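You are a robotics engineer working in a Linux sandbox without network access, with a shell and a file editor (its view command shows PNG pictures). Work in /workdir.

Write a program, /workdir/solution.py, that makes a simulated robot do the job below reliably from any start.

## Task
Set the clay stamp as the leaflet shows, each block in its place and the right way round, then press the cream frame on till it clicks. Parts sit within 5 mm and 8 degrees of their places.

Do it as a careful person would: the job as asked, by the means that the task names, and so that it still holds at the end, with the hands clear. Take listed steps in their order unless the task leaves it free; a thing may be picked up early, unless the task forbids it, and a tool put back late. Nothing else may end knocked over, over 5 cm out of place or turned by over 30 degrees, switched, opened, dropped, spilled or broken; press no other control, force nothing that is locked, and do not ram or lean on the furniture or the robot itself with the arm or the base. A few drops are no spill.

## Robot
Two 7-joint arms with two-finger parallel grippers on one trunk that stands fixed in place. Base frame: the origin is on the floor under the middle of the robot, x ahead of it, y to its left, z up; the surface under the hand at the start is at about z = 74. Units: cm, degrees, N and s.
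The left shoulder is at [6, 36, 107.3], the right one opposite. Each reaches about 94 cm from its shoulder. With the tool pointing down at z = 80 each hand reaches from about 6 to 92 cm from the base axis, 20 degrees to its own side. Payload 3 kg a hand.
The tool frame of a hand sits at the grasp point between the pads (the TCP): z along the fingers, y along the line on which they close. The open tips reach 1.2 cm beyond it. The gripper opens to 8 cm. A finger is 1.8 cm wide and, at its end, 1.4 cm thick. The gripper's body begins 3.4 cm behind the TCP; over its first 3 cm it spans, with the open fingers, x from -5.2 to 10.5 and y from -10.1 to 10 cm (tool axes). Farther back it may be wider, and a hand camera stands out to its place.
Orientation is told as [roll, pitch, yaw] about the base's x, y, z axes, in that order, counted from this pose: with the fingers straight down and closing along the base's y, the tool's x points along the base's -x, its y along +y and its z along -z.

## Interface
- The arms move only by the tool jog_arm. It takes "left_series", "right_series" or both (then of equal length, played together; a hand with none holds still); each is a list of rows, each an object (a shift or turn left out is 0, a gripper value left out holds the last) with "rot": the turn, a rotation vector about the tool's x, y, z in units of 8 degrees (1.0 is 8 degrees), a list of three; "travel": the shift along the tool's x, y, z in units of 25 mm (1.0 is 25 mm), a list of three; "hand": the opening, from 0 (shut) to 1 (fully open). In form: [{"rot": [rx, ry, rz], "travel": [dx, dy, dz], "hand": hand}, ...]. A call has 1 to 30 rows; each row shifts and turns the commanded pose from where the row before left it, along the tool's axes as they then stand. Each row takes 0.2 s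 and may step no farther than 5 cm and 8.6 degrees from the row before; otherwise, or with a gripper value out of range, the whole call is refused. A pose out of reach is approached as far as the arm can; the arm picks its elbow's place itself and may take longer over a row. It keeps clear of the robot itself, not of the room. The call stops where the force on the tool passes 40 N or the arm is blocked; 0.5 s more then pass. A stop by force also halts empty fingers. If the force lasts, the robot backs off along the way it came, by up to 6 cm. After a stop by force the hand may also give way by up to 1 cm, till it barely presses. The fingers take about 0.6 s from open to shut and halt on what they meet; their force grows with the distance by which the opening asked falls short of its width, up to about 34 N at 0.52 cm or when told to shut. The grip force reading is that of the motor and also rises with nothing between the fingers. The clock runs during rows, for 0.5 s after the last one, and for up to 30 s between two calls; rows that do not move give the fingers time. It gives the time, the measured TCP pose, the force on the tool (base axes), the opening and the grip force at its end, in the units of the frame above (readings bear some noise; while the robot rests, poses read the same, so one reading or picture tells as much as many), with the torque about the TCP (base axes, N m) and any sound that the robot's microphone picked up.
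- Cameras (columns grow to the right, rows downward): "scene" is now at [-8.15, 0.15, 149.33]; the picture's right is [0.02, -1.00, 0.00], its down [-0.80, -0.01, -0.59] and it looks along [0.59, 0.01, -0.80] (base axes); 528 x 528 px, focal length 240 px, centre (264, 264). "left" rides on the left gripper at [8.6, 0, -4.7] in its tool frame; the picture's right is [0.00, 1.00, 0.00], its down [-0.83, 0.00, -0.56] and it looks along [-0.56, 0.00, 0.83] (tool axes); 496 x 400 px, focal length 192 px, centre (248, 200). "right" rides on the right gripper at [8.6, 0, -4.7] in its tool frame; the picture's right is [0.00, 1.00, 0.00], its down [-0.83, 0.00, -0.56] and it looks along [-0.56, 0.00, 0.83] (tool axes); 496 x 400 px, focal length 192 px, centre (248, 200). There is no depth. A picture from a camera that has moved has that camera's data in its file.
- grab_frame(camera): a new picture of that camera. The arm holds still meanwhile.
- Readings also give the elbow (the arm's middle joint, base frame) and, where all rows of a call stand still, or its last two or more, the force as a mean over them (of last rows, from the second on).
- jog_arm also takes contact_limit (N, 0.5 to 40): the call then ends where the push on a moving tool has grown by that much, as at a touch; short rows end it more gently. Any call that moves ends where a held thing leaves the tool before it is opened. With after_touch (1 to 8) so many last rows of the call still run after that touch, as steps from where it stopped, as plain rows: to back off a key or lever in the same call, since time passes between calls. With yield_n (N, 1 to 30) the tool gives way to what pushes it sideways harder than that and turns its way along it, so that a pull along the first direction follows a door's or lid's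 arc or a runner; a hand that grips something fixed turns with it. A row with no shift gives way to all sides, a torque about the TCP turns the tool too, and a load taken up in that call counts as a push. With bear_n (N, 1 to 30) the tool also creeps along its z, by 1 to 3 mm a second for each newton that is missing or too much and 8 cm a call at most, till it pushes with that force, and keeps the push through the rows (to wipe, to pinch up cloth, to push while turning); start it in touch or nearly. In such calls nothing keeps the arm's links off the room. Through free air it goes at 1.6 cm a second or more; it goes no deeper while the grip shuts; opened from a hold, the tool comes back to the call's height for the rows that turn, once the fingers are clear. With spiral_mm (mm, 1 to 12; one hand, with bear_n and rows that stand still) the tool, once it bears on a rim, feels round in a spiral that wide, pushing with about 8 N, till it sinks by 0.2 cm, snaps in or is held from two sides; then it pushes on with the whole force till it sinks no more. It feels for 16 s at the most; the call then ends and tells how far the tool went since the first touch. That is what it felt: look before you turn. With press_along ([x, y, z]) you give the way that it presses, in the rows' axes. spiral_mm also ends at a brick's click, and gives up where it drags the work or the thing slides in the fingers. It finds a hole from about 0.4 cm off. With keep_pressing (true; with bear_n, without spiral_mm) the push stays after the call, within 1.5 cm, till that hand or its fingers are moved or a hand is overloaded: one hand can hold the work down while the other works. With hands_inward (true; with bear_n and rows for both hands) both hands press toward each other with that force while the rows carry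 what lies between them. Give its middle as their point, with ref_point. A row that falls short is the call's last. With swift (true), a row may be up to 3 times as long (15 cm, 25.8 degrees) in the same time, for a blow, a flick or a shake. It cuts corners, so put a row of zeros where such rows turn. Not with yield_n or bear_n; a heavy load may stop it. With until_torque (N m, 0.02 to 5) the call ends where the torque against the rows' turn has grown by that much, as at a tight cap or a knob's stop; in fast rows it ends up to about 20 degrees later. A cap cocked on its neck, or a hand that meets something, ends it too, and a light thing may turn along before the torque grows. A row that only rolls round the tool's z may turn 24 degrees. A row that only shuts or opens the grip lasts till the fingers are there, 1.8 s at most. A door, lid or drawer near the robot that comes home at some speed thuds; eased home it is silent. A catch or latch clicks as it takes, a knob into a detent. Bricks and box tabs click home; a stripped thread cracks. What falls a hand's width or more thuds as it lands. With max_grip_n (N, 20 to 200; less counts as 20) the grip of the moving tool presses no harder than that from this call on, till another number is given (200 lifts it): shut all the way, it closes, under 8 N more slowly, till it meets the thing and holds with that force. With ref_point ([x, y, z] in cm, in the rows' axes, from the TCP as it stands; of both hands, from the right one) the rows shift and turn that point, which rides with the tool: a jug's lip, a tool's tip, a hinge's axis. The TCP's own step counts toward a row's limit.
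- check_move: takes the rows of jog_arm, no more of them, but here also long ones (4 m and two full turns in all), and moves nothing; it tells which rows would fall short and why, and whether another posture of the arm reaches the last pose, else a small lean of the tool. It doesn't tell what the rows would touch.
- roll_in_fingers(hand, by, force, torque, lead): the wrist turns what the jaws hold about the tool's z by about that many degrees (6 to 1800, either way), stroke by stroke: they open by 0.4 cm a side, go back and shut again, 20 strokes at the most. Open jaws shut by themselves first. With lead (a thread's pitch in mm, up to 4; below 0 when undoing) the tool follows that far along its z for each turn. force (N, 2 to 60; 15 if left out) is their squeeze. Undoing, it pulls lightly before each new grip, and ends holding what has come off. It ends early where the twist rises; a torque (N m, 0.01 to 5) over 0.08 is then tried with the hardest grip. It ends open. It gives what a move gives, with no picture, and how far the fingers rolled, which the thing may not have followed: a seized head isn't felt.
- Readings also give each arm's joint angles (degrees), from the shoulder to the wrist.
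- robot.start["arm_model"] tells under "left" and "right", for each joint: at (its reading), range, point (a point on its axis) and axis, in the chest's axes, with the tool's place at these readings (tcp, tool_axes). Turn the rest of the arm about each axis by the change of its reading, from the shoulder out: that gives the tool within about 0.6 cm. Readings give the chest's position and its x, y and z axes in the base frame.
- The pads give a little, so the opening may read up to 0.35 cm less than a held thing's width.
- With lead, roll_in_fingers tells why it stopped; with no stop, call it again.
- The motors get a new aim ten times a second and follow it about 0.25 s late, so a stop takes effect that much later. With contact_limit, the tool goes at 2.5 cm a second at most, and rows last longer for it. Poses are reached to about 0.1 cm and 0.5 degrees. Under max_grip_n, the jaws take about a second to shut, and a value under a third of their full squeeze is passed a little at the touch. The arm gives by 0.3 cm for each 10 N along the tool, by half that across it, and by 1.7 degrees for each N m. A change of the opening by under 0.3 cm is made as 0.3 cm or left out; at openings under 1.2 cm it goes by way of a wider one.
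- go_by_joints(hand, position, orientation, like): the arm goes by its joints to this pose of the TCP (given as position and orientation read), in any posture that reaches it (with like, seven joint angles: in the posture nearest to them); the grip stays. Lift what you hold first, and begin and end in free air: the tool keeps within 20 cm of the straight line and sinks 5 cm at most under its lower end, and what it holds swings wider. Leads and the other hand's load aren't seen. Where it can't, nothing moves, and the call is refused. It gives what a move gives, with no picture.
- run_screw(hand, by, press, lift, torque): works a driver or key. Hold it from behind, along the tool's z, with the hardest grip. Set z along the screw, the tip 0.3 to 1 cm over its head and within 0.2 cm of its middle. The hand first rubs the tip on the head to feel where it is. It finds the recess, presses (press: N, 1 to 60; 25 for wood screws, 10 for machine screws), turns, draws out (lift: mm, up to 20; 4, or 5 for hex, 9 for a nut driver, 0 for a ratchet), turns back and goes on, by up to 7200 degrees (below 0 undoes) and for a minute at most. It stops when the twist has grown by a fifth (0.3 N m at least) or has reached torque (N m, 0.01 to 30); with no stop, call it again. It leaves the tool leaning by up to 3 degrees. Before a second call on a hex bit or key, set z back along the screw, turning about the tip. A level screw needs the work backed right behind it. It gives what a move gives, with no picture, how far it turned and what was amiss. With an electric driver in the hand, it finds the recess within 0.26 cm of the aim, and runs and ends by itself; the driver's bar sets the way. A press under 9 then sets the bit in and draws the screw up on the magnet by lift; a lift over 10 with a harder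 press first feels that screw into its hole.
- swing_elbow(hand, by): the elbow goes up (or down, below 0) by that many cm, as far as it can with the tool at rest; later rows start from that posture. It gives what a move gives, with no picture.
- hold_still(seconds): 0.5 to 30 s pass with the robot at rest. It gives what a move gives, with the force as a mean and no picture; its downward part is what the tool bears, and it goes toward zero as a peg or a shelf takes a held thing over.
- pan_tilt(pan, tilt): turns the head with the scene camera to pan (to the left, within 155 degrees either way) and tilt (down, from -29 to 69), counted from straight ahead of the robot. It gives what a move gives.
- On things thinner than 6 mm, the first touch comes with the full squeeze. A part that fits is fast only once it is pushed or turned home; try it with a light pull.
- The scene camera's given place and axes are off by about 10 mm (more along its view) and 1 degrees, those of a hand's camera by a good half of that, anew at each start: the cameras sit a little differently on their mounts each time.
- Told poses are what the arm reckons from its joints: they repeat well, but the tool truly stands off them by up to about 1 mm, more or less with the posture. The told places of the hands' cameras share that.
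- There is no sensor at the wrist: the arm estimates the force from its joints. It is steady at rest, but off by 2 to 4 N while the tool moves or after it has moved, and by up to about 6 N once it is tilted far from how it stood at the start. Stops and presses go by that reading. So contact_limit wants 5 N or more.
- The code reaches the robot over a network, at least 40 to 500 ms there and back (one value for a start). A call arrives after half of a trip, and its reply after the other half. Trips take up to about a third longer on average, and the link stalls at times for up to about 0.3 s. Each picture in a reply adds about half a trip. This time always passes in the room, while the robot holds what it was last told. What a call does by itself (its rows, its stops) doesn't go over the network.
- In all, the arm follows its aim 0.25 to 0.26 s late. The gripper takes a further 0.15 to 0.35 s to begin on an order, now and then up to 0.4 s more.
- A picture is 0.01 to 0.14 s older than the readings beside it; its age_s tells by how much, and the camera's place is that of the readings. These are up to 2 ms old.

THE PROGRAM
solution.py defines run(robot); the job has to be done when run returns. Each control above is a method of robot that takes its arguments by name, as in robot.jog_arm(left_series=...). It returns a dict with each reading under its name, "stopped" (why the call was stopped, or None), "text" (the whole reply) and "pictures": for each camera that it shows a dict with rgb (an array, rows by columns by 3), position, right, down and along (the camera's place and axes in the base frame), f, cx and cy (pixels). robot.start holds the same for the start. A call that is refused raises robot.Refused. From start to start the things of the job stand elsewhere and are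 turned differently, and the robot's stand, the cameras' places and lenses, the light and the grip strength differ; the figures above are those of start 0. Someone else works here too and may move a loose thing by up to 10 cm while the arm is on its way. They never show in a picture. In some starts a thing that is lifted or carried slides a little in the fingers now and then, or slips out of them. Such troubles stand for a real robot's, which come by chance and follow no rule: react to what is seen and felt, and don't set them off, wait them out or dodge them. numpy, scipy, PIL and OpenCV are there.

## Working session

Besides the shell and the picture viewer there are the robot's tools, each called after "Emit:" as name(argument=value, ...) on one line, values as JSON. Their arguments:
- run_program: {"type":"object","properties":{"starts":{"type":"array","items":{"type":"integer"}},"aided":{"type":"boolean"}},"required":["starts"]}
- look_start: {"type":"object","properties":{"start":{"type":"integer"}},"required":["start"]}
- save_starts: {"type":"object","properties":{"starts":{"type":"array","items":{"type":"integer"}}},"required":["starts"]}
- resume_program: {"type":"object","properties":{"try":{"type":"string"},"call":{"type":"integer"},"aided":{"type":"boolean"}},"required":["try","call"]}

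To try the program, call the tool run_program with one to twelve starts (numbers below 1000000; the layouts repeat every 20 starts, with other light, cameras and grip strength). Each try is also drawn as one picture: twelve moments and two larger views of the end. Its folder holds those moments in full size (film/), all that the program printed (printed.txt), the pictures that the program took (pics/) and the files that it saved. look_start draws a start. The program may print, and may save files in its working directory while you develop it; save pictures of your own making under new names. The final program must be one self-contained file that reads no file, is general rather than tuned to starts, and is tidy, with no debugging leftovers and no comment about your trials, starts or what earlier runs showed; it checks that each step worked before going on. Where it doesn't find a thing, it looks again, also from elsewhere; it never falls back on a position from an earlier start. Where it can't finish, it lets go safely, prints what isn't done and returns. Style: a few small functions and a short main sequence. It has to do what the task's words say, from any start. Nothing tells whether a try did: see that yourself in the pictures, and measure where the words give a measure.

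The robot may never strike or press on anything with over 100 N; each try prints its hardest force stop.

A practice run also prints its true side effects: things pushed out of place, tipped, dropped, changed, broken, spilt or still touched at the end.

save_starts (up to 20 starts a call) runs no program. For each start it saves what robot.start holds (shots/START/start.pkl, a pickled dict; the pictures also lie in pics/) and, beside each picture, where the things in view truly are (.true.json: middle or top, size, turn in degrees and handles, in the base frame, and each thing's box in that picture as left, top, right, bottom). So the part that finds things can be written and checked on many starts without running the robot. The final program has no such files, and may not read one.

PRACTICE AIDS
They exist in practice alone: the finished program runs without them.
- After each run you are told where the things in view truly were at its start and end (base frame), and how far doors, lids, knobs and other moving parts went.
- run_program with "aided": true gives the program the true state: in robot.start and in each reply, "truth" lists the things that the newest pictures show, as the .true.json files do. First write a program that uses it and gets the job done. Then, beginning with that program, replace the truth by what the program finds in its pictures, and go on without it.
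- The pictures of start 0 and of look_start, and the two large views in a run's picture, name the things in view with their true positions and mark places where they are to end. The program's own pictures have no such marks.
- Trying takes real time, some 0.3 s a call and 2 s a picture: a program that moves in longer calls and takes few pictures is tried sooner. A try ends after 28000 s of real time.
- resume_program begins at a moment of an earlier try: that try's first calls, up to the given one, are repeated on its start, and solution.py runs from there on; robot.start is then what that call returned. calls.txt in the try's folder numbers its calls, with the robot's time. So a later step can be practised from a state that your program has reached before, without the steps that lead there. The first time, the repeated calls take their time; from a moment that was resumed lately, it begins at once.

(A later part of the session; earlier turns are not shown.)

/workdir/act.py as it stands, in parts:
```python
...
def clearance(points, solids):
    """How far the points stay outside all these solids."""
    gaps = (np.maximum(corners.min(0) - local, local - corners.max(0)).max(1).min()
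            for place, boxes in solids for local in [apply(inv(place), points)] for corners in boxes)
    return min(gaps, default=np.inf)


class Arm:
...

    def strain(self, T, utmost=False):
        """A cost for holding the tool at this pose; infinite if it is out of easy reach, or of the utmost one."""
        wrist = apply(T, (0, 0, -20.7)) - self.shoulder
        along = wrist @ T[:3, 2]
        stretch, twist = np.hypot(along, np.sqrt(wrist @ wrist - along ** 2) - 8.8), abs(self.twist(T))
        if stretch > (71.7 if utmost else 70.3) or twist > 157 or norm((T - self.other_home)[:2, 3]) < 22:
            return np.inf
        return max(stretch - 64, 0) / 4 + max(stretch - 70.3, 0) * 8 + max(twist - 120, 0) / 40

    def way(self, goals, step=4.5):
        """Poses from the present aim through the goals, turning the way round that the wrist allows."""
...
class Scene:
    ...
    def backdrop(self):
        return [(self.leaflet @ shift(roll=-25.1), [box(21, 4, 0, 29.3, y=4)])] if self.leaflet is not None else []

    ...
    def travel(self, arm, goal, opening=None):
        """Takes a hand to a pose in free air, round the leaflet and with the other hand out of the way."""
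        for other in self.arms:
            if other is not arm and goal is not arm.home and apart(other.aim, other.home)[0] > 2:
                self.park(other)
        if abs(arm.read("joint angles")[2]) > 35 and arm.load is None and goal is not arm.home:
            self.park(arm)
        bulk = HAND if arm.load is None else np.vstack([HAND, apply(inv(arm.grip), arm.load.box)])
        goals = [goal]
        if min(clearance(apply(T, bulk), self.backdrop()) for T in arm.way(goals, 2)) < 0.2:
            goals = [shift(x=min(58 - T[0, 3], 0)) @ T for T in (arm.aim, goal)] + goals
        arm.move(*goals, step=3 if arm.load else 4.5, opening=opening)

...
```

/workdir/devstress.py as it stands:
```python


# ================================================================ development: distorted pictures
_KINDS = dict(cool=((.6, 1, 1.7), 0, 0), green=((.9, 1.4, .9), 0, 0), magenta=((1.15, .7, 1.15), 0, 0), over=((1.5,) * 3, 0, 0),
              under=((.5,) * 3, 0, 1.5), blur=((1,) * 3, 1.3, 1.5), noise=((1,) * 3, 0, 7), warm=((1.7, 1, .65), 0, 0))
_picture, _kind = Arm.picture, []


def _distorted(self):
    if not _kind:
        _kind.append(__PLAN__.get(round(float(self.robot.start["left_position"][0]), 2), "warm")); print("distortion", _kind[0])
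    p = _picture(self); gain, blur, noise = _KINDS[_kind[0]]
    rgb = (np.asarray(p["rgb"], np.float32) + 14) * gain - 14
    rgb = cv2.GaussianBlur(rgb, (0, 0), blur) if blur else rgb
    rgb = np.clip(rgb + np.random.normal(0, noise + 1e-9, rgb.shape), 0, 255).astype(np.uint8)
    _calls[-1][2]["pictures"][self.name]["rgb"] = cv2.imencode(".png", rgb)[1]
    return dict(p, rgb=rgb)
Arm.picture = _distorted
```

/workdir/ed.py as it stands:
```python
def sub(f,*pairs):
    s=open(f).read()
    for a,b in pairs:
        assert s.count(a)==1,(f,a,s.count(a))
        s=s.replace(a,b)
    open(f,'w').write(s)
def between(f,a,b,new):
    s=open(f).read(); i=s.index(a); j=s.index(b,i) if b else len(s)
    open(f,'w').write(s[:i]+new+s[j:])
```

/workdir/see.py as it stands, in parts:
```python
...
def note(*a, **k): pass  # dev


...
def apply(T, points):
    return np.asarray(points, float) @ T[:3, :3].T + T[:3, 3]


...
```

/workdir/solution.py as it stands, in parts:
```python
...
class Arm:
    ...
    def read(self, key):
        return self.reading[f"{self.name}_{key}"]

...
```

```bash
cd /workdir && python - <<'E'
from ed import *
sub('act.py',('''    def strain(self, T, utmost=False):
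        """A cost for holding the tool at this pose; infinite if it is out of easy reach, or of the utmost one."""
        wrist = apply(T, (0, 0, -20.7)) - self.shoulder
        along = wrist @ T[:3, 2]
        stretch, twist = np.hypot(along, np.sqrt(wrist @ wrist - along ** 2) - 8.8), abs(self.twist(T))
''','''    def stretch(self, T):
        """How far the wrist stands from the shoulder."""
        wrist = apply(T, (0, 0, -20.7)) - self.shoulder
        along = wrist @ T[:3, 2]
        return np.hypot(along, np.sqrt(wrist @ wrist - along ** 2) - 8.8)

    def strain(self, T, utmost=False):
        """A cost for holding the tool at this pose; infinite if it is out of easy reach, or of the utmost one."""
        stretch, twist = self.stretch(T), abs(self.twist(T))
'''),
('''        """Takes a hand to a pose in free air, round the leaflet and with the other hand out of the way."""''',
'''        """Takes a hand to a pose in free air, within reach, round the leaflet and with the other hand away."""'''),
('''        if min(clearance(apply(T, bulk), self.backdrop()) for T in arm.way(goals, 2)) < 0.2:
''','''        if any(clearance(apply(T, bulk), self.backdrop()) < 0.2 or arm.stretch(T) > 72 for T in arm.way(goals, 2)):
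            note("detour", max(arm.stretch(T) for T in arm.way(goals, 2)))  # dev
'''))
E
python build.py
```

```text
1231 lines dev
```

Emit:
run_program(starts=[4101,7001,7100,7203,7310,7412])

```text
start 4101: the program ran to its end; ended at 418 s after 208 calls; force stops 0; side effects: none; picture: runs/046_start4101/film.png
truly, at the start (base frame, cm): steel stamp bed middle [61.7, -4.9, 75.6], turned -126.0 degrees; star block middle [71.6, 12.3, 75.6], turned 40.0 degrees; letter block middle [68.5, -27.1, 75.6], turned -135.0 degrees; letter block middle [57.1, 14.7, 75.6], turned -123.0 degrees; letter block middle [71.6, -38.0, 75.6], turned 0.0 degrees; letter block middle [87.5, 11.8, 75.6], turned 23.0 degrees; letter block middle [63.0, -25.0, 75.6], turned -101.0 degrees; letter block middle [57.1, 8.9, 75.6], turned -88.0 degrees; letter block middle [68.6, -19.4, 75.6], turned 77.0 degrees; letter block middle [71.8, 28.8, 75.6], turned -117.0 degrees; star block middle [50.9, -29.9, 75.6], turned 106.0 degrees; keeper frame middle [77.5, -8.8, 75.8], turned -95.0 degrees; frame rest middle [77.5, -8.8, 74.6], turned -95.0 degrees
truly, at the end (base frame, cm): steel stamp bed middle [61.7, -4.9, 75.6], turned -126.0 degrees; star block middle [57.0, -11.5, 76.8], turned -126.0 degrees; letter block middle [58.0, -10.1, 76.8], turned -126.0 degrees; letter block middle [59.0, -8.7, 76.8], turned -126.0 degrees; letter block middle [60.1, -7.3, 76.8], turned -126.0 degrees; letter block middle [61.1, -5.8, 76.8], turned -126.0 degrees; letter block middle [62.3, -4.1, 76.8], turned -126.0 degrees; letter block middle [63.4, -2.6, 76.8], turned -126.0 degrees; letter block middle [64.4, -1.2, 76.8], turned -126.0 degrees; letter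 block middle [65.5, 0.2, 76.8], turned 54.0 degrees; star block middle [66.5, 1.7, 76.8], turned 54.0 degrees; keeper frame middle [61.7, -4.9, 76.7], turned -126.0 degrees

start 7001: the program ran to its end; ended at 427 s after 238 calls; force stops 0; side effects: none; picture: runs/046_start7001/film.png
truly, at the start (base frame, cm): steel stamp bed middle [61.7, -4.9, 75.6], turned -126.0 degrees; star block middle [71.6, 12.3, 75.6], turned 40.0 degrees; letter block middle [68.5, -27.1, 75.6], turned -135.0 degrees; letter block middle [57.1, 14.7, 75.6], turned -123.0 degrees; letter block middle [71.6, -38.0, 75.6], turned 0.0 degrees; letter block middle [87.5, 11.8, 75.6], turned 23.0 degrees; letter block middle [63.0, -25.0, 75.6], turned -101.0 degrees; letter block middle [57.1, 8.9, 75.6], turned -88.0 degrees; letter block middle [68.6, -19.4, 75.6], turned 77.0 degrees; letter block middle [71.8, 28.8, 75.6], turned -117.0 degrees; star block middle [50.9, -29.9, 75.6], turned 106.0 degrees; keeper frame middle [77.5, -8.8, 75.8], turned -95.0 degrees; frame rest middle [77.5, -8.8, 74.6], turned -95.0 degrees; stamp leaflet middle [96.7, -17.4, 87.3], turned -101.0 degrees
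truly, at the end (base frame, cm): steel stamp bed middle [61.7, -4.9, 75.6], turned -126.0 degrees; star block middle [57.0, -11.5, 76.8], turned -125.0 degrees; letter block middle [58.1, -10.1, 76.8], turned -126.0 degrees; letter block middle [59.1, -8.6, 76.8], turned -125.0 degrees; letter block middle [60.1, -7.2, 76.8], turned -125.0 degrees; letter block middle [61.1, -5.7, 76.8], turned -125.0 degrees; letter block middle [62.3, -4.1, 76.8], turned -125.0 degrees; letter block middle [63.4, -2.6, 76.8], turned -126.0 degrees; letter block middle [64.4, -1.2, 76.8], turned -126.0 degrees; letter block middle [65.4, 0.3, 76.8], turned 54.0 degrees; star block middle [66.5, 1.7, 76.8], turned 54.0 degrees; keeper frame middle [61.7, -4.9, 76.7], turned -126.0 degrees
Looking afresh: stopped in row 5 (right hand): the held thing left the tool; the commanded pose is now the measured one

start 7100: the program ran to its end; ended at 348 s after 190 calls; force stops 0; side effects: none; picture: runs/046_start7100/film.png
truly, at the start (base frame, cm): steel stamp bed middle [50.1, -12.9, 75.6], turned -161.0 degrees; star block middle [61.3, 2.9, 75.6], turned -64.0 degrees; letter block middle [74.5, -45.3, 75.6], turned -86.0 degrees; letter block middle [67.9, 0.0, 75.6], turned -34.0 degrees; letter block middle [69.7, -40.0, 75.6], turned 155.0 degrees; letter block middle [84.3, 10.0, 75.6], turned 55.0 degrees; letter block middle [68.1, -24.9, 75.6], turned -99.0 degrees; letter block middle [57.3, -1.2, 75.6], turned -79.0 degrees; letter block middle [75.4, -24.4, 75.6], turned 175.0 degrees; letter block middle [66.8, 25.8, 75.6], turned 10.0 degrees; star block middle [50.9, -28.1, 75.6], turned 94.0 degrees; keeper frame middle [77.6, -6.4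, 75.8], turned 80.0 degrees; frame rest middle [77.3, -5.6, 74.6], turned -92.0 degrees; stamp leaflet middle [99.3, -17.7, 87.3], turned -86.0 degrees
truly, at the end (base frame, cm): steel stamp bed middle [50.1, -12.9, 75.6], turned -161.0 degrees; star block middle [42.4, -15.6, 76.8], turned -161.0 degrees; letter block middle [44.1, -15.0, 76.8], turned -161.0 degrees; letter block middle [45.8, -14.4, 76.8], turned -161.0 degrees; letter block middle [47.4, -13.9, 76.8], turned -161.0 degrees; letter block middle [49.1, -13.3, 76.8], turned -161.0 degrees; letter block middle [51.0, -12.6, 76.8], turned -162.0 degrees; letter block middle [52.8, -12.0, 76.8], turned -161.0 degrees; letter block middle [54.5, -11.4, 76.8], turned -161.0 degrees; letter block middle [56.2, -10.8, 76.8], turned 19.0 degrees; star block middle [57.8, -10.3, 76.8], turned 19.0 degrees; keeper frame middle [50.1, -12.9, 76.7], turned 19.0 degrees

start 7203: the program ran to its end; ended at 373 s after 200 calls; force stops 0; side effects: none; picture: runs/046_start7203/film.png
truly, at the start (base frame, cm): steel stamp bed middle [60.7, -5.7, 75.6], turned -161.0 degrees; star block middle [68.3, 15.3, 75.6], turned 33.0 degrees; letter block middle [66.6, -33.7, 75.6], turned -3.0 degrees; letter block middle [60.0, 13.7, 75.6], turned 58.0 degrees; letter block middle [77.8, -32.1, 75.6], turned -90.0 degrees; letter block middle [82.4, 26.9, 75.6], turned 49.0 degrees; letter block middle [71.2, -16.8, 75.6], turned -77.0 degrees; letter block middle [76.5, 11.6, 75.6], turned 95.0 degrees; letter block middle [72.3, -27.3, 75.6], turned 176.0 degrees; letter block middle [66.6, 30.6, 75.6], turned -100.0 degrees; star block middle [53.6, -26.6, 75.6], turned -113.0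 degrees; keeper frame middle [77.7, -3.3, 75.8], turned -91.0 degrees; frame rest middle [77.7, -3.3, 74.6], turned -91.0 degrees
truly, at the end (base frame, cm): steel stamp bed middle [60.7, -5.7, 75.6], turned -162.0 degrees; star block middle [52.9, -8.3, 76.8], turned 18.0 degrees; letter block middle [54.6, -7.7, 76.8], turned -162.0 degrees; letter block middle [56.3, -7.2, 76.8], turned -162.0 degrees; letter block middle [57.9, -6.7, 76.8], turned -162.0 degrees; letter block middle [59.6, -6.0, 76.8], turned -162.0 degrees; letter block middle [61.7, -5.4, 76.8], turned -162.0 degrees; letter block middle [63.3, -4.8, 76.8], turned 18.0 degrees; letter block middle [65.0, -4.3, 76.8], turned -162.0 degrees; letter block middle [66.7, -3.7, 76.8], turned -162.0 degrees; star block middle [68.4, -3.1, 76.8], turned -162.0 degrees; keeper frame middle [60.7, -5.7, 76.7], turned -162.0 degrees

start 7310: the program ran to its end; ended at 478 s after 203 calls; force stops 0; side effects: none; picture: runs/046_start7310/film.png
truly, at the start (base frame, cm): steel stamp bed middle [68.8, -6.6, 75.6], turned 101.0 degrees; star block middle [78.0, 10.3, 75.6], turned 123.0 degrees; letter block middle [55.9, -32.6, 75.6], turned 124.0 degrees; letter block middle [62.8, 21.3, 75.6], turned 119.0 degrees; letter block middle [75.1, -24.5, 75.6], turned -112.0 degrees; letter block middle [76.4, 20.5, 75.6], turned -64.0 degrees; letter block middle [60.0, -20.6, 75.6], turned -82.0 degrees; letter block middle [60.1, 2.0, 75.6], turned -105.0 degrees; letter block middle [81.8, -22.2, 75.6], turned -138.0 degrees; letter block middle [51.9, 21.6, 75.6], turned -45.0 degrees; star block middle [76.1, -33.5, 75.6], turned -54.0 degrees; keeper frame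 middle [80.4, -5.9, 75.8], turned 84.0 degrees; frame rest middle [83.0, -6.0, 74.6], turned -90.0 degrees; small clay petal middle [77.8, 62.8, 77.5], turned -90.0 degrees
truly, at the end (base frame, cm): steel stamp bed middle [68.8, -6.6, 75.6], turned 101.0 degrees; star block middle [67.3, 1.4, 76.8], turned 101.0 degrees; letter block middle [67.6, -0.3, 76.8], turned 101.0 degrees; letter block middle [67.9, -2.0, 76.8], turned 101.0 degrees; letter block middle [68.2, -3.7, 76.8], turned 101.0 degrees; letter block middle [68.6, -5.5, 76.8], turned 101.0 degrees; letter block middle [68.9, -7.3, 76.8], turned 101.0 degrees; letter block middle [69.3, -9.3, 76.8], turned -80.0 degrees; letter block middle [69.6, -11.0, 76.8], turned 100.0 degrees; letter block middle [70.0, -12.8, 76.8], turned -80.0 degrees; star block middle [70.3, -14.5, 76.8], turned 100.0 degrees; keeper frame middle [68.8, -6.6, 76.7], turned 101.0 degrees

start 7412: the program ran to its end; ended at 397 s after 195 calls; force stops 0; side effects: none; picture: runs/046_start7412/film.png
truly, at the start (base frame, cm): steel stamp bed middle [61.4, -10.2, 75.6], turned 12.0 degrees; star block middle [81.4, 12.8, 75.6], turned -80.0 degrees; letter block middle [58.3, -37.2, 75.6], turned -127.0 degrees; letter block middle [55.3, 9.5, 75.6], turned 49.0 degrees; letter block middle [71.8, -25.1, 75.6], turned 63.0 degrees; letter block middle [74.8, 11.9, 75.6], turned -65.0 degrees; letter block middle [65.8, -20.2, 75.6], turned -76.0 degrees; letter block middle [69.1, 3.7, 75.6], turned -21.0 degrees; letter block middle [72.8, -30.9, 75.6], turned -44.0 degrees; letter block middle [66.9, 18.8, 75.6], turned -41.0 degrees; star block middle [64.3, -35.8, 75.6], turned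 -140.0 degrees; keeper frame middle [82.6, -6.7, 75.8], turned -91.0 degrees; frame rest middle [82.6, -6.7, 74.6], turned -91.0 degrees; stamp leaflet middle [101.0, -18.1, 87.3], turned -98.0 degrees
truly, at the end (base frame, cm): steel stamp bed middle [61.4, -10.2, 75.6], turned 12.0 degrees; star block middle [69.4, -8.5, 76.8], turned 12.0 degrees; letter block middle [67.7, -8.9, 76.8], turned 12.0 degrees; letter block middle [66.0, -9.2, 76.8], turned 12.0 degrees; letter block middle [64.2, -9.6, 76.8], turned 12.0 degrees; letter block middle [62.5, -10.0, 76.8], turned 12.0 degrees; letter block middle [60.4, -10.4, 76.8], turned 13.0 degrees; letter block middle [58.6, -10.8, 76.8], turned 12.0 degrees; letter block middle [56.9, -11.2, 76.8], turned 12.0 degrees; letter block middle [55.2, -11.6, 76.8], turned 12.0 degrees; star block middle [53.5, -11.9, 76.8], turned -168.0 degrees; keeper frame middle [61.4, -10.2, 76.7], turned 12.0 degrees
```

```bash
cd /workdir && grep -h detour runs/046*/log.txt | head; python build.py final && wc -l solution.py && grep -nE "note\(|# dev|print\(|open\(" solution.py; awk 'length>120' solution.py | wc -l; python -c "import ast;ast.parse(open('solution.py').read())"; python -m pyflakes solution.py; ls runs | tail -5
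```

```text
[84] detour 77.80
1156 lines final
1156 solution.py
1149:            print("Looking afresh:", trouble)
1152:        print("Not done:", ", ".join([*missing, "the frame pressed on till it clicks"]))
0
046_start7001
046_start7100
046_start7203
046_start7310
046_start7412
python3.13: No module named pyflakes
```

```bash
cd /workdir && sed -n 1,420p solution.py
```

```text
"""Sets the clay stamp's blocks into the steel bed as the leaflet shows and presses the frame on.

The hand cameras find the bed, the frame and the leaflet by their edges, and the blocks by colour and outline.
Each block is taken by whichever hand can bring it to its place, checked in the fingers, lowered into the channel
and slid up to its neighbour. The row is read back before the frame goes on. Whenever a step fails, the hands
put down what they hold, the table is looked over afresh and the work goes on from what is seen.
"""
import contextlib
import functools
import itertools

import cv2
import numpy as np
from numpy.linalg import inv, norm
from scipy.optimize import least_squares, minimize, nnls
from scipy.signal import find_peaks
from scipy.spatial.transform import Rotation
from scipy.stats import siegelslopes

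TABLE = 74.0


# ---------------------------------------------------------------- poses (4 x 4; cm and degrees)

def pose(at=(0, 0, 0), turn=(0, 0, 0)):
    T = np.eye(4)
    T[:3, :3], T[:3, 3] = Rotation.from_euler("xyz", turn, degrees=True).as_matrix(), at
    return T


def shift(x=0, y=0, z=0, roll=0, pitch=0, yaw=0):
    return pose((x, y, z), (roll, pitch, yaw))


def parts(T):
    """x, y, z, roll, pitch and yaw of a pose."""
    return np.append(T[:3, 3], Rotation.from_matrix(T[:3, :3]).as_euler("xyz", degrees=True))


def apply(T, points):
    return np.asarray(points, float) @ T[:3, :3].T + T[:3, 3]


def lean(T):
    return np.degrees(np.arccos(min(abs(T[2, 2]), 1)))


def grid(*axes):
    return np.array(list(itertools.product(*axes)), float)


# ---------------------------------------------------------------- shapes of the parts

def rectangle(hx, hy, z, cut):
    return ([[(cut - hx, y, z), (hx - cut, y, z)] for y in (-hy, hy)]
            + [[(x, cut - hy, z), (x, hy - cut, z)] for x in (-hx, hx)])


def arc(rx, ry, x=0, y=0, start=0, end=360, n=17):
    a = np.radians(np.linspace(start, end, n))
    return np.column_stack([x + rx * np.cos(a), y + ry * np.sin(a)])


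def box(hx, hy, low, high, x=0, y=0):
    return grid((x - hx, x + hx), (y - hy, y + hy), (low, high))


def walls(hx, hy, ix, iy, low, high):
    return ([box(hx, (hy - iy) / 2, low, high, y=s * (hy + iy) / 2) for s in (-1, 1)]
            + [box((hx - ix) / 2, hy, low, high, x=s * (hx + ix) / 2) for s in (-1, 1)])


class Shape:
    """Points along a thing's edges, and the boxes that make up its body."""

    def __init__(self, lines, boxes=()):
        points, tangents = [], []
        for a, b in np.array(lines, float):
            n = round(7 * norm(b - a) ** 0.5)
            points += [a + (b - a) * (i + 0.5) / n for i in range(n)]
            tangents += [(b - a) / norm(b - a)] * n
        self.points, self.tangents, self.boxes = np.array(points), np.array(tangents), list(boxes)


PAD = np.array([[(.93, 4, .9), (.93, 4.8, .9)], [(.93, 4.89, .8), (.93, 4.89, -.4)],
                [(.8, 4.89, -.51), (-.8, 4.89, -.51)], [(-.93, 4.8, -.51), (-.93, 4.1, -.51)],
                [(-.93, 4.91, -.74), (-.93, 5.57, -2.02)], [(.93, 5.38, .8), (.93, 5.38, -.4)]])
FINGERS = Shape([*PAD, *PAD * (1, -1, 1)])
FINGER_BODY = [box(1, .75, -.6, 1.15, y=.7), np.vstack([box(1, .35, -.6, -.5, y=1.1), box(1, .55, -2.2, -2, y=2.1)]),
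               box(1.1, .9, -4, -2, y=1.85)]
CAMERA = pose((8.56, 0, -4.7), (-34.22, 0, 90))
HOLES = [np.pad(arc(.47, .47, x, n=11)[i:i + 2], ((0, 0), (0, 1)), constant_values=1.2)
         for x in (-10.45, 10.45) for i in range(10)]
BED_LINES = rectangle(11.6, 2.97, 2, .6) + rectangle(9.06, 1.54, 1.97, .1) + rectangle(9.08, 1.555, 1.2, .1)
BED = Shape(BED_LINES, walls(11.5, 2.9, 9.1, 1.58, 0, 1.94))
FRAME = Shape(rectangle(11.6, 2.5, 1.17, .6) + rectangle(9.15, 1.28, 1.2, .1) + rectangle(9.15, 1.28, 0, .1) + HOLES,
              walls(11.5, 2.4, 9.18, 1.31, .03, 1.15))
FRAME_RESTS = ([shift(z=z) for z in (0, 1.2, 2.3, 4.35)]
               + [shift(z=2.5 * abs(np.sin(np.radians(roll))), roll=roll) for roll in (15, -15, 30, -30, 45, -45)])
FLAT_SLACK, FRAME_SLACK = (1, 1, 0, 0, 0, 2), (1, 1, .3, 5, 2, 2)
SHEET = np.array([(-21, 12.4, 26.5), (-21, 0, 0), (21, 0, 0), (21, 12.4, 26.5)])
LEAFLET = Shape(list(zip(SHEET, SHEET[1:])))

# The signs as seen from above (mirrored); each block's hue, its depth of colour and how far its hue strays (degrees).
STROKES = {
    "I": [[(0, -.8), (0, .8)]],
    "T": [[(0, -.8), (0, .8)], [(-.5, .8), (.5, .8)]],
    "V": [[(-.5, .8), (0, -.8), (.5, .8)]],
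    "A": [[(-.5, -.8), (0, .8), (.5, -.8)], [(-.33, -.3), (.33, -.3)]],
    "E": [[(-.5, .8), (.5, .8), (.5, -.8), (-.5, -.8)], [(.5, 0), (-.3, 0)]],
    "R": [[(.5, -.8), (.5, .8), *arc(.42, .4, 0, .4, 90, 270, 7), (.5, 0)], [(.05, 0), (-.5, -.8)]],
    "C": [arc(.55, .8, -.05, 0, -135, 135)],
    "O": [arc(.48, .85)],
}
SIGNS = {name: np.array([[(*(end + dot), z) for end in ends for dot in arc(.16, .16, n=9) for z in (2.9, 3.15)]
                         for line in lines for ends in zip(line, line[1:])]) for name, lines in STROKES.items()}
RAYS = [[*arc(1, 1, 0, 0, a - 22.5, a + 22.5, 3) * [[.38], [.76], [.38]], (0, 0)] for a in range(0, 360, 45)]
SIGNS["star"] = np.array([[(*dot, z) for dot in ray for z in (2.9, 3.15)] for ray in RAYS])
HUES = {"E": (83, 1.05, 21), "R": (59, .75, 21), "C": (30, .68, 21), "O": (-11, .37, 25),
        "V": (-60, .43, 26), "I": (-110, .6, 21), "T": (-151, .58, 24), "A": (146, .41, 39)}
FOOT = np.vstack([box(.76, 1.37, 0, 0), box(.885, 1.5, .13, .7)])
BODY = np.vstack([box(.885, 1.2, .7, 2.7), box(.76, 1.08, 2.85, 2.85)])
TOP = box(.82, 1.14, 2.8, 2.8)


# ---------------------------------------------------------------- pictures

def balanced(rgb):
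    """A picture with its colour cast taken out, going by the table, and with burnt-out channels made up."""
    rgb = cv2.GaussianBlur(np.asarray(rgb, np.float32), (0, 0), 0.6)
    dots = rgb[::3, ::3][rgb[::3, ::3].max(2) < 247] + 12
    dots = dots[dots[:, 1] >= np.median(dots[:, 1])]
    grey = (rgb + 12) / np.median(dots / dots[:, 1:2], axis=0)
    grey = np.where(rgb < 247, grey, np.maximum(grey, grey[..., 1:2]))
    return np.maximum(grey * np.float32([1.13, 1, 0.81]) - 12, 0)


class View:
    """A hand camera's picture, where it was taken from, and the pixels that show the table."""

    def __init__(self, picture, mounts, opening):
        told = np.eye(4)
        told[:3, :3] = Rotation.from_matrix(np.array([picture[k] for k in ("right", "down", "along")]).T).as_matrix()
        told[:3, 3] = picture["position"]
        self.tool = told @ inv(mounts[0])
        self.camera = self.tool @ mounts[1]
        self.focal, self.centre = picture["f"], np.array([picture["cx"], picture["cy"]]) - 0.5
        self.rgb = balanced(picture["rgb"])
        self.tone = np.log(self.rgb + 25)
        self.free = np.ones(self.rgb.shape[:2], np.uint8)
        if opening is not None:
            for piece, side in itertools.product(FINGER_BODY, (-1, 1)):
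                self.cover(self.tool, (piece + (0, opening / 2, 0)) * (1, side, 1))
            self.cover(self.tool, box(2.2, 10, -4, -3.4))

    def colours(self):
        """Each pixel's lightness and its colour as a complex number, both counted from the table's."""
        spots = grid(range(28, 90, 2), range(-45, 45, 2), [TABLE])
        spots = spots[self.sees(spots)]
        table = np.median(sample(self.rgb, self.pixels(spots)) if len(spots) else self.rgb.reshape(-1, 3), axis=0)
        tone = np.log((self.rgb + 12) / (table + 12))
        return tone.mean(2), tone @ np.array([.707 + .408j, -.707 + .408j, -.816j], np.complex64)

    def pixels(self, points):
        q = apply(inv(self.camera), points)
        return self.centre + self.focal * q[..., :2] / np.maximum(q[..., 2:], 0.1)

    def ground(self, uv, z):
        """Where the rays of these pixels meet the height z."""
        ray = np.insert((np.asarray(uv) - self.centre) / self.focal, 2, 1, axis=-1) @ self.camera[:3, :3].T
        return self.camera[:3, 3] + ray * (z - self.camera[2, 3]) / np.minimum(ray[..., 2:], -1e-3)

    def cover(self, place, corners):
        hull = cv2.convexHull(self.pixels(apply(place, corners)).astype(np.int32))
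        cv2.fillConvexPoly(self.free, hull, 0)
        cv2.polylines(self.free, [hull], True, 0, 4)

    def sees(self, points):
        uv = self.pixels(points)
        return ((uv > 3) & (uv < 2 * self.centre - 3)).all(1) & (sample(self.free, uv)[:, 0] > 0)

    def hidden(self, shape, place):
        """Which of a shape's points lie behind its own body."""
        ray = apply(inv(place), self.camera[:3, 3]) - shape.points + 1e-9
        behind = np.zeros(len(ray), bool)
        for corners in shape.boxes:
            a, b = (corners.min(0) - shape.points) / ray, (corners.max(0) - shape.points) / ray
            near, far = np.minimum(a, b).max(1), np.maximum(a, b).min(1)
            behind |= (near <= far) & (far >= 0) & (near <= 1)
        return behind


def sample(image, uv):
    spots = uv.reshape(-1, uv.shape[-2], 2).astype(np.float32)
    return cv2.remap(image, spots, None, cv2.INTER_LINEAR).reshape(*uv.shape[:-1], -1)


# ---------------------------------------------------------------- finding things by their edges

def search(shape, view, spots, turns, blur, count=1):
    """The poses, out of all spots with all turns, at which most of the shape's edges lie along the picture's."""
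    slope = cv2.Sobel(view.tone, -1, 1, 0) + 1j * cv2.Sobel(view.tone, -1, 0, 1)
    field = view.free * (slope ** 2).sum(2) / ((abs(slope) ** 2).sum(2) + 0.3 ** 2)
    field = cv2.GaussianBlur(np.dstack([field.real, field.imag]).astype(np.float32), (0, 0), blur)
    pick, scores = np.linspace(0, len(shape.points) - 1, 48).astype(int), []
    for turn in turns:
        back = (inv(view.camera) @ pose(turn=turn))[:3, :3].T
        q = apply(inv(view.camera), spots).astype(np.float32)[:, None] + (shape.points[pick] @ back).astype(np.float32)
        flat, t = (q[..., 0] + 1j * q[..., 1]) / np.maximum(q[..., 2], 0.1), shape.tangents[pick] @ back
        along = (t[:, 0] + 1j * t[:, 1]).astype(np.complex64) - flat * t[:, 2].astype(np.float32) + 1e-6
        edges = sample(field, view.centre + view.focal * np.dstack([flat.real, flat.imag]))
        scores.append(-((edges[..., 0] + 1j * edges[..., 1]) * along.conj() / along).real.sum(1))
    best, score, turn = [], np.max(scores, axis=0), np.argmax(scores, axis=0)
    for _ in range(count):
        i = np.argmax(score)
        best.append(pose(spots[i], turns[turn[i]]))
        score[norm(spots - spots[i], axis=1) < 4] = -np.inf
    return best


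def find_edges(view, shape, place, radius):
    """For each visible point of the shape, the picture's edge nearby: its pixel, normal and strength."""
    points = apply(place, shape.points)
    seen = np.flatnonzero(view.sees(points) & ~view.hidden(shape, place))
    if not len(seen):
        return seen, np.zeros((0, 2)), np.zeros((0, 2)), np.zeros(0)
    uv = view.pixels(points[seen])
    along = view.pixels(apply(place, (shape.points + 0.01 * shape.tangents)[seen])) - uv
    along /= norm(along, axis=1, keepdims=True) + 1e-9
    normal = along[:, ::-1] * (1, -1)
    offsets = np.arange(-radius - 1, radius + 1.1, 0.5)
    line = uv[:, None] + offsets[:, None] * normal[:, None]
    profile = sum(sample(view.tone, line + t * along[:, None]) for t in (-1, 0, 1)) / 3
    slope = norm(profile[:, 2:] - profile[:, :-2], axis=2)
    before, middle, after = slope[:, :-2], slope[:, 1:-1], slope[:, 2:]
    offsets = offsets[2:-2] + 0.25 * np.clip((after - before) / (2 * middle - before - after + 1e-9), -1, 1)
    strength = (middle >= np.maximum(before, after)) * middle ** 2 / (middle ** 2 + 0.06 ** 2)
    best = np.arange(len(seen)), np.argmax(strength * np.exp(-(offsets / radius) ** 2), axis=1)
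    return seen, uv + offsets[best][:, None] * normal, normal, strength[best]


def fit(shape, place, views, slack, radii=(6, 4, 3, 2, 2)):
    """Pulls the shape onto the pictures' edges. Gives its pose and the share of its edges that match."""
    slack, x = np.array(slack, float), np.zeros(6)
    free = np.flatnonzero(slack)

    def misses(x):
        points = apply(place @ shift(*x), shape.points)
        return np.concatenate([((view.pixels(points[i]) - at) * normal).sum(1)
                               for view, (i, at, normal, _) in zip(views, found)])

    for radius in radii:
        found = [find_edges(view, shape, place @ shift(*x), radius) for view in views]
        strength, miss = np.concatenate([f[3] for f in found]), misses(x)
        slopes = np.array([misses(x + 1e-3 * np.eye(6)[k]) - miss for k in free]).T / 1e-3
        step = np.zeros(len(free))
        for _ in range(8):
            weighted = slopes.T * strength / (1 + ((miss + slopes @ step) / (radius / 4)) ** 2) ** 2
            step = np.linalg.solve(weighted @ slopes + np.diag(slack[free] ** -2),
                                   -weighted @ miss - x[free] / slack[free] ** 2)
        x[free] += step
    return place @ shift(*x), np.sum(strength * np.exp(-misses(x) ** 2)) / max(len(miss), 60)


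def calibrate(pictures, tools):
    """Where a camera is told to sit on its hand, and where it really does, going by the open fingers that it sees."""
    told = CAMERA.copy()
    told[:3, 3] = np.mean([apply(inv(tool), picture["position"]) for picture, tool in zip(pictures, tools)], axis=0)
    view = View(dict(pictures[0], rgb=np.mean([p["rgb"] for p in pictures], axis=0)), (told, told), None)
    view.camera = CAMERA
    offsets = grid(np.linspace(-1.4, 1.4, 27), np.linspace(-1.4, 1.4, 27), np.linspace(-3, 3, 41)) @ CAMERA[:3, :3].T
    start, = search(FINGERS, view, offsets, [(0, 0, 0)], 1.2)
    fingers, share = fit(FINGERS, start, [view], (1, 1, 1, .8, .8, .8), (4, 3, 2, 2))
    return (told, inv(fingers) @ CAMERA), share


def home_in(shape, near, view, slack=FLAT_SLACK, reach=2):
    """Fits a shape that lies roughly at a pose. Gives its pose and the share of its edges that match."""
    x, y, z, roll, pitch, yaw = parts(near)
    steps, turns = np.linspace(-reach, reach, 17), grid([roll], [pitch], yaw + np.linspace(-3, 3, 9) * reach)
    start, = search(shape, view, grid(x + steps, y + steps, [z]), turns, 1)
    return fit(shape, start, [view], slack, (3, 2, 2))


def find_leaflet(views):
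    spots, turns = grid(np.arange(68, 104, .8), np.arange(-30, 22, 1.2), [TABLE]), grid([0], [0], range(-114, -65, 3))
    return max((fit(LEAFLET, home_in(LEAFLET, near, view)[0], views, FLAT_SLACK, (4, 3, 3))
                for view in views for near in search(LEAFLET, view, spots, turns, 2, 2)), key=lambda t: t[1])[0]


def steel(view, place):
    """How much bluer than the table a long part's rails are: about 1 for the bed and 0 for the frame."""
    rails = view.pixels(apply(place, grid(range(-9, 10), (-2, 2), [1.6])))
    return np.clip(-np.median(sample(view.colours[1].imag.astype(np.float32), rails)) / 0.08 - 0.7, 0, 1)


def find_long_parts(views):
    """The poses of the bed and the frame, each still open to a half turn."""
    spots, turns = grid(np.arange(30, 92, 1), np.arange(-32, 32, 1), [TABLE]), grid([0], [0], range(0, 180, 6))
    hints = [(view, near) for view in views for near in search(BED, view, spots, turns, 2.5, 3)]

    def best(shape, rest, slack, tint):
        tries = [(share * view.sees(apply(place, shape.points)).mean() + tint * steel(view, place), place, view)
                 for view, near in hints for place, share in [home_in(shape, near @ rest, view, slack)]]
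        _, place, view = max(tries, key=lambda t: t[0])
        place, share = fit(shape, place, views, slack)
        return share + tint * steel(view, place) - lean(place) / 500, place
    frames = [best(FRAME, rest, FRAME_SLACK, -0.2) for rest in FRAME_RESTS]
    return best(BED, np.eye(4), FLAT_SLACK, 0.2)[1], max(frames, key=lambda t: t[0])[1]


def held_frame(view, place):
    """How the frame has slid and tipped in the fingers; None if its edges aren't found there."""
    fits = [fit(FRAME, place @ shift(z=z, pitch=pitch), [view], (1, .1, .3, .5, 2, .3), (10, 6, 4, 3, 2))
            for z, pitch in grid((0, .25, -.25), (0, 1.2, -1.2))]
    place, share = max(fits, key=lambda t: t[1])
    return place if share > 0.4 else None


def stripe_side(view, bed):
    """The bed's pose turned so that the red stripe is on its -y wall, told from a view of either wall."""
    side = np.sign(apply(inv(bed), view.camera[:3, 3])[1])
    wall = view.pixels(apply(bed, grid(range(-5, 6), [3 * side], [1.5])))
    red = np.median(sample(view.colours[1].real.astype(np.float32), wall)) > 0.22
    return bed if red == (side < 0) else bed @ shift(yaw=180)


# ---------------------------------------------------------------- finding blocks by colour and outline

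def ink(view, name):
    """How strongly each pixel has the block's colour, and which pixels can tell."""
    light, colour = view.colours
    if name == "star":
        return -light - 1.5 * colour.imag, view.free * cv2.erode((abs(colour) < 0.3).astype(np.uint8), np.ones((4, 4)))
    hue, depth, width = HUES[name]
    turned = colour * np.exp(-1j * np.radians(hue))
    spread = abs(np.angle(turned + 0.1, deg=True))
    return np.clip(turned.real / depth * np.clip((width - spread) / 9, 0, 1), 0, 0.8), view.free


def patches(view, name, level=0.33, thick=0):
    """The spots over the table with a patch of the block's colour and size, at least so thick, and their strengths."""
    def square(side):
        return np.ones([2 * round(side / 2 * view.focal / (view.camera[2, 3] - TABLE)) + 1] * 2)
    image, valid = ink(view, name)
    if name == "star":
        image = cv2.morphologyEx(image, cv2.MORPH_TOPHAT, square(5)) - 0.2
    inked = cv2.morphologyEx((image > level) * valid, cv2.MORPH_OPEN, np.ones((2, 2)))
    closed = cv2.morphologyEx(inked, cv2.MORPH_CLOSE, square(0.7 + thick))
    mask = cv2.morphologyEx(closed, cv2.MORPH_OPEN, square(thick))
    count, labels, stats, centres = cv2.connectedComponentsWithStats(mask)
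    for i, spot in zip(range(1, count), view.ground(centres[1:], TABLE + 1.5)):
        size = stats[i, 4] * (apply(inv(view.camera), spot)[2] / view.focal) ** 2
        depths = image[(labels == i) & (inked > 0)]
        if 1.5 < size < 25 and len(depths) > stats[i, 4] / 3 and spot[0] > 24 and abs(spot[1]) < 52:
            yield spot, np.percentile(depths, 60)


class Patch:
    """The part of a picture round a block, to be compared with drawings of that block."""

    def __init__(self, view, name, middle):
        self.view, self.name = view, name
        uv = view.pixels(middle + box(2, 2, -2, 2))
        self.corner = np.clip(uv.min(0), 0, 2 * view.centre - 8).astype(int)
        self.size = np.clip(uv.max(0), self.corner + 8, 2 * view.centre).astype(int) - self.corner
        window = tuple(slice(a, a + n) for a, n in zip(self.corner[::-1], self.size[::-1]))
        self.ink, self.valid = (image[window].astype(np.float32) for image in ink(view, name))
        self.seen = self.detail(self.ink)

    def detail(self, image):
        """The image without its slow shading."""
        blur = min(self.size.max() / 16, 4)
        total, weight = (cv2.GaussianBlur(m, (0, 0), blur) for m in (image * self.valid, self.valid))
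        return self.valid * (image - total / (weight + 1e-6))

    def draw(self, place):
        """Masks of the block's body, its top and its sign."""
        body, top, sign = np.zeros((3, *4 * self.size[::-1]), np.uint8)
        outlines = [(body, FOOT), (body, BODY)]
        if apply(inv(place), self.view.camera[:3, 3])[2] > 3.2:
            outlines += [(top, TOP), *((sign, stroke) for stroke in SIGNS[self.name])]
        for mask, corners in outlines:
            dots = (self.view.pixels(apply(place, corners)) - self.corner + 0.5) * 64 - 8
            cv2.fillConvexPoly(mask, cv2.convexHull(dots.astype(np.int32)), 255, shift=4)
        masks = [cv2.resize(m, self.size, interpolation=cv2.INTER_AREA) for m in (body & ~sign, top & ~sign, sign)]
        return [cv2.GaussianBlur(mask / np.float32(255), (0, 0), 0.9) for mask in masks]

    def likeness(self, place):
        """How much of the patch the block explains at this pose, from 0 to 1."""
        masks = self.draw(place)
        body, top, sign = (self.detail(mask).ravel() for mask in masks)
        shadings = [body, body - 0.7 * top, body + top, body + sign * (0.7 if self.name == "E" else -1)]
        _, rest = nnls(np.column_stack(shadings), self.seen.ravel())
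        filled = np.sum(masks[0] * self.valid * self.ink) / (np.sum(masks[0] * self.valid) + 1)
        return (1 - (rest / (norm(self.seen) + 1e-6)) ** 2) * np.clip(filled / 0.4, 0, 1)

    def slide(self, place):
        """The pose shifted level to where its drawing best matches the patch, and how well it does."""
        drawing, reach = self.detail(self.draw(place)[0]), self.size.max() // 6
        _, best, _, at = cv2.minMaxLoc(cv2.matchTemplate(np.pad(self.seen, reach), drawing, cv2.TM_CCORR))
        middle = apply(place, (0, 0, 1.5))
        moved = self.view.ground(self.view.pixels(middle) + at - reach, middle[2])
        return pose(moved - middle) @ place, best / (norm(drawing) + 1e-6)

    def refine(self, place, steps, axes=None):
        """Climbs to the best pose nearby; steps are the first moves tried along and about the given axes."""
        axes = pose(apply(place, (0, 0, 1.5))) if axes is None else axes
        moves = np.diag(np.array(steps, float))[np.flatnonzero(steps)]

        def moved(x):
            return axes @ shift(*x @ moves) @ inv(axes) @ place
        best = minimize(lambda x: -self.likeness(moved(x)), np.zeros(len(moves)), method="Nelder-Mead",
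                        options=dict(initial_simplex=np.eye(len(moves) + 1, len(moves), -1), xatol=0.05, fatol=1e-3))
        return moved(best.x), -best.fun


def find_block(view, name, spot, rests):
    """The best pose of a block with its middle near a spot, resting in one of these ways, and its likeness."""
```

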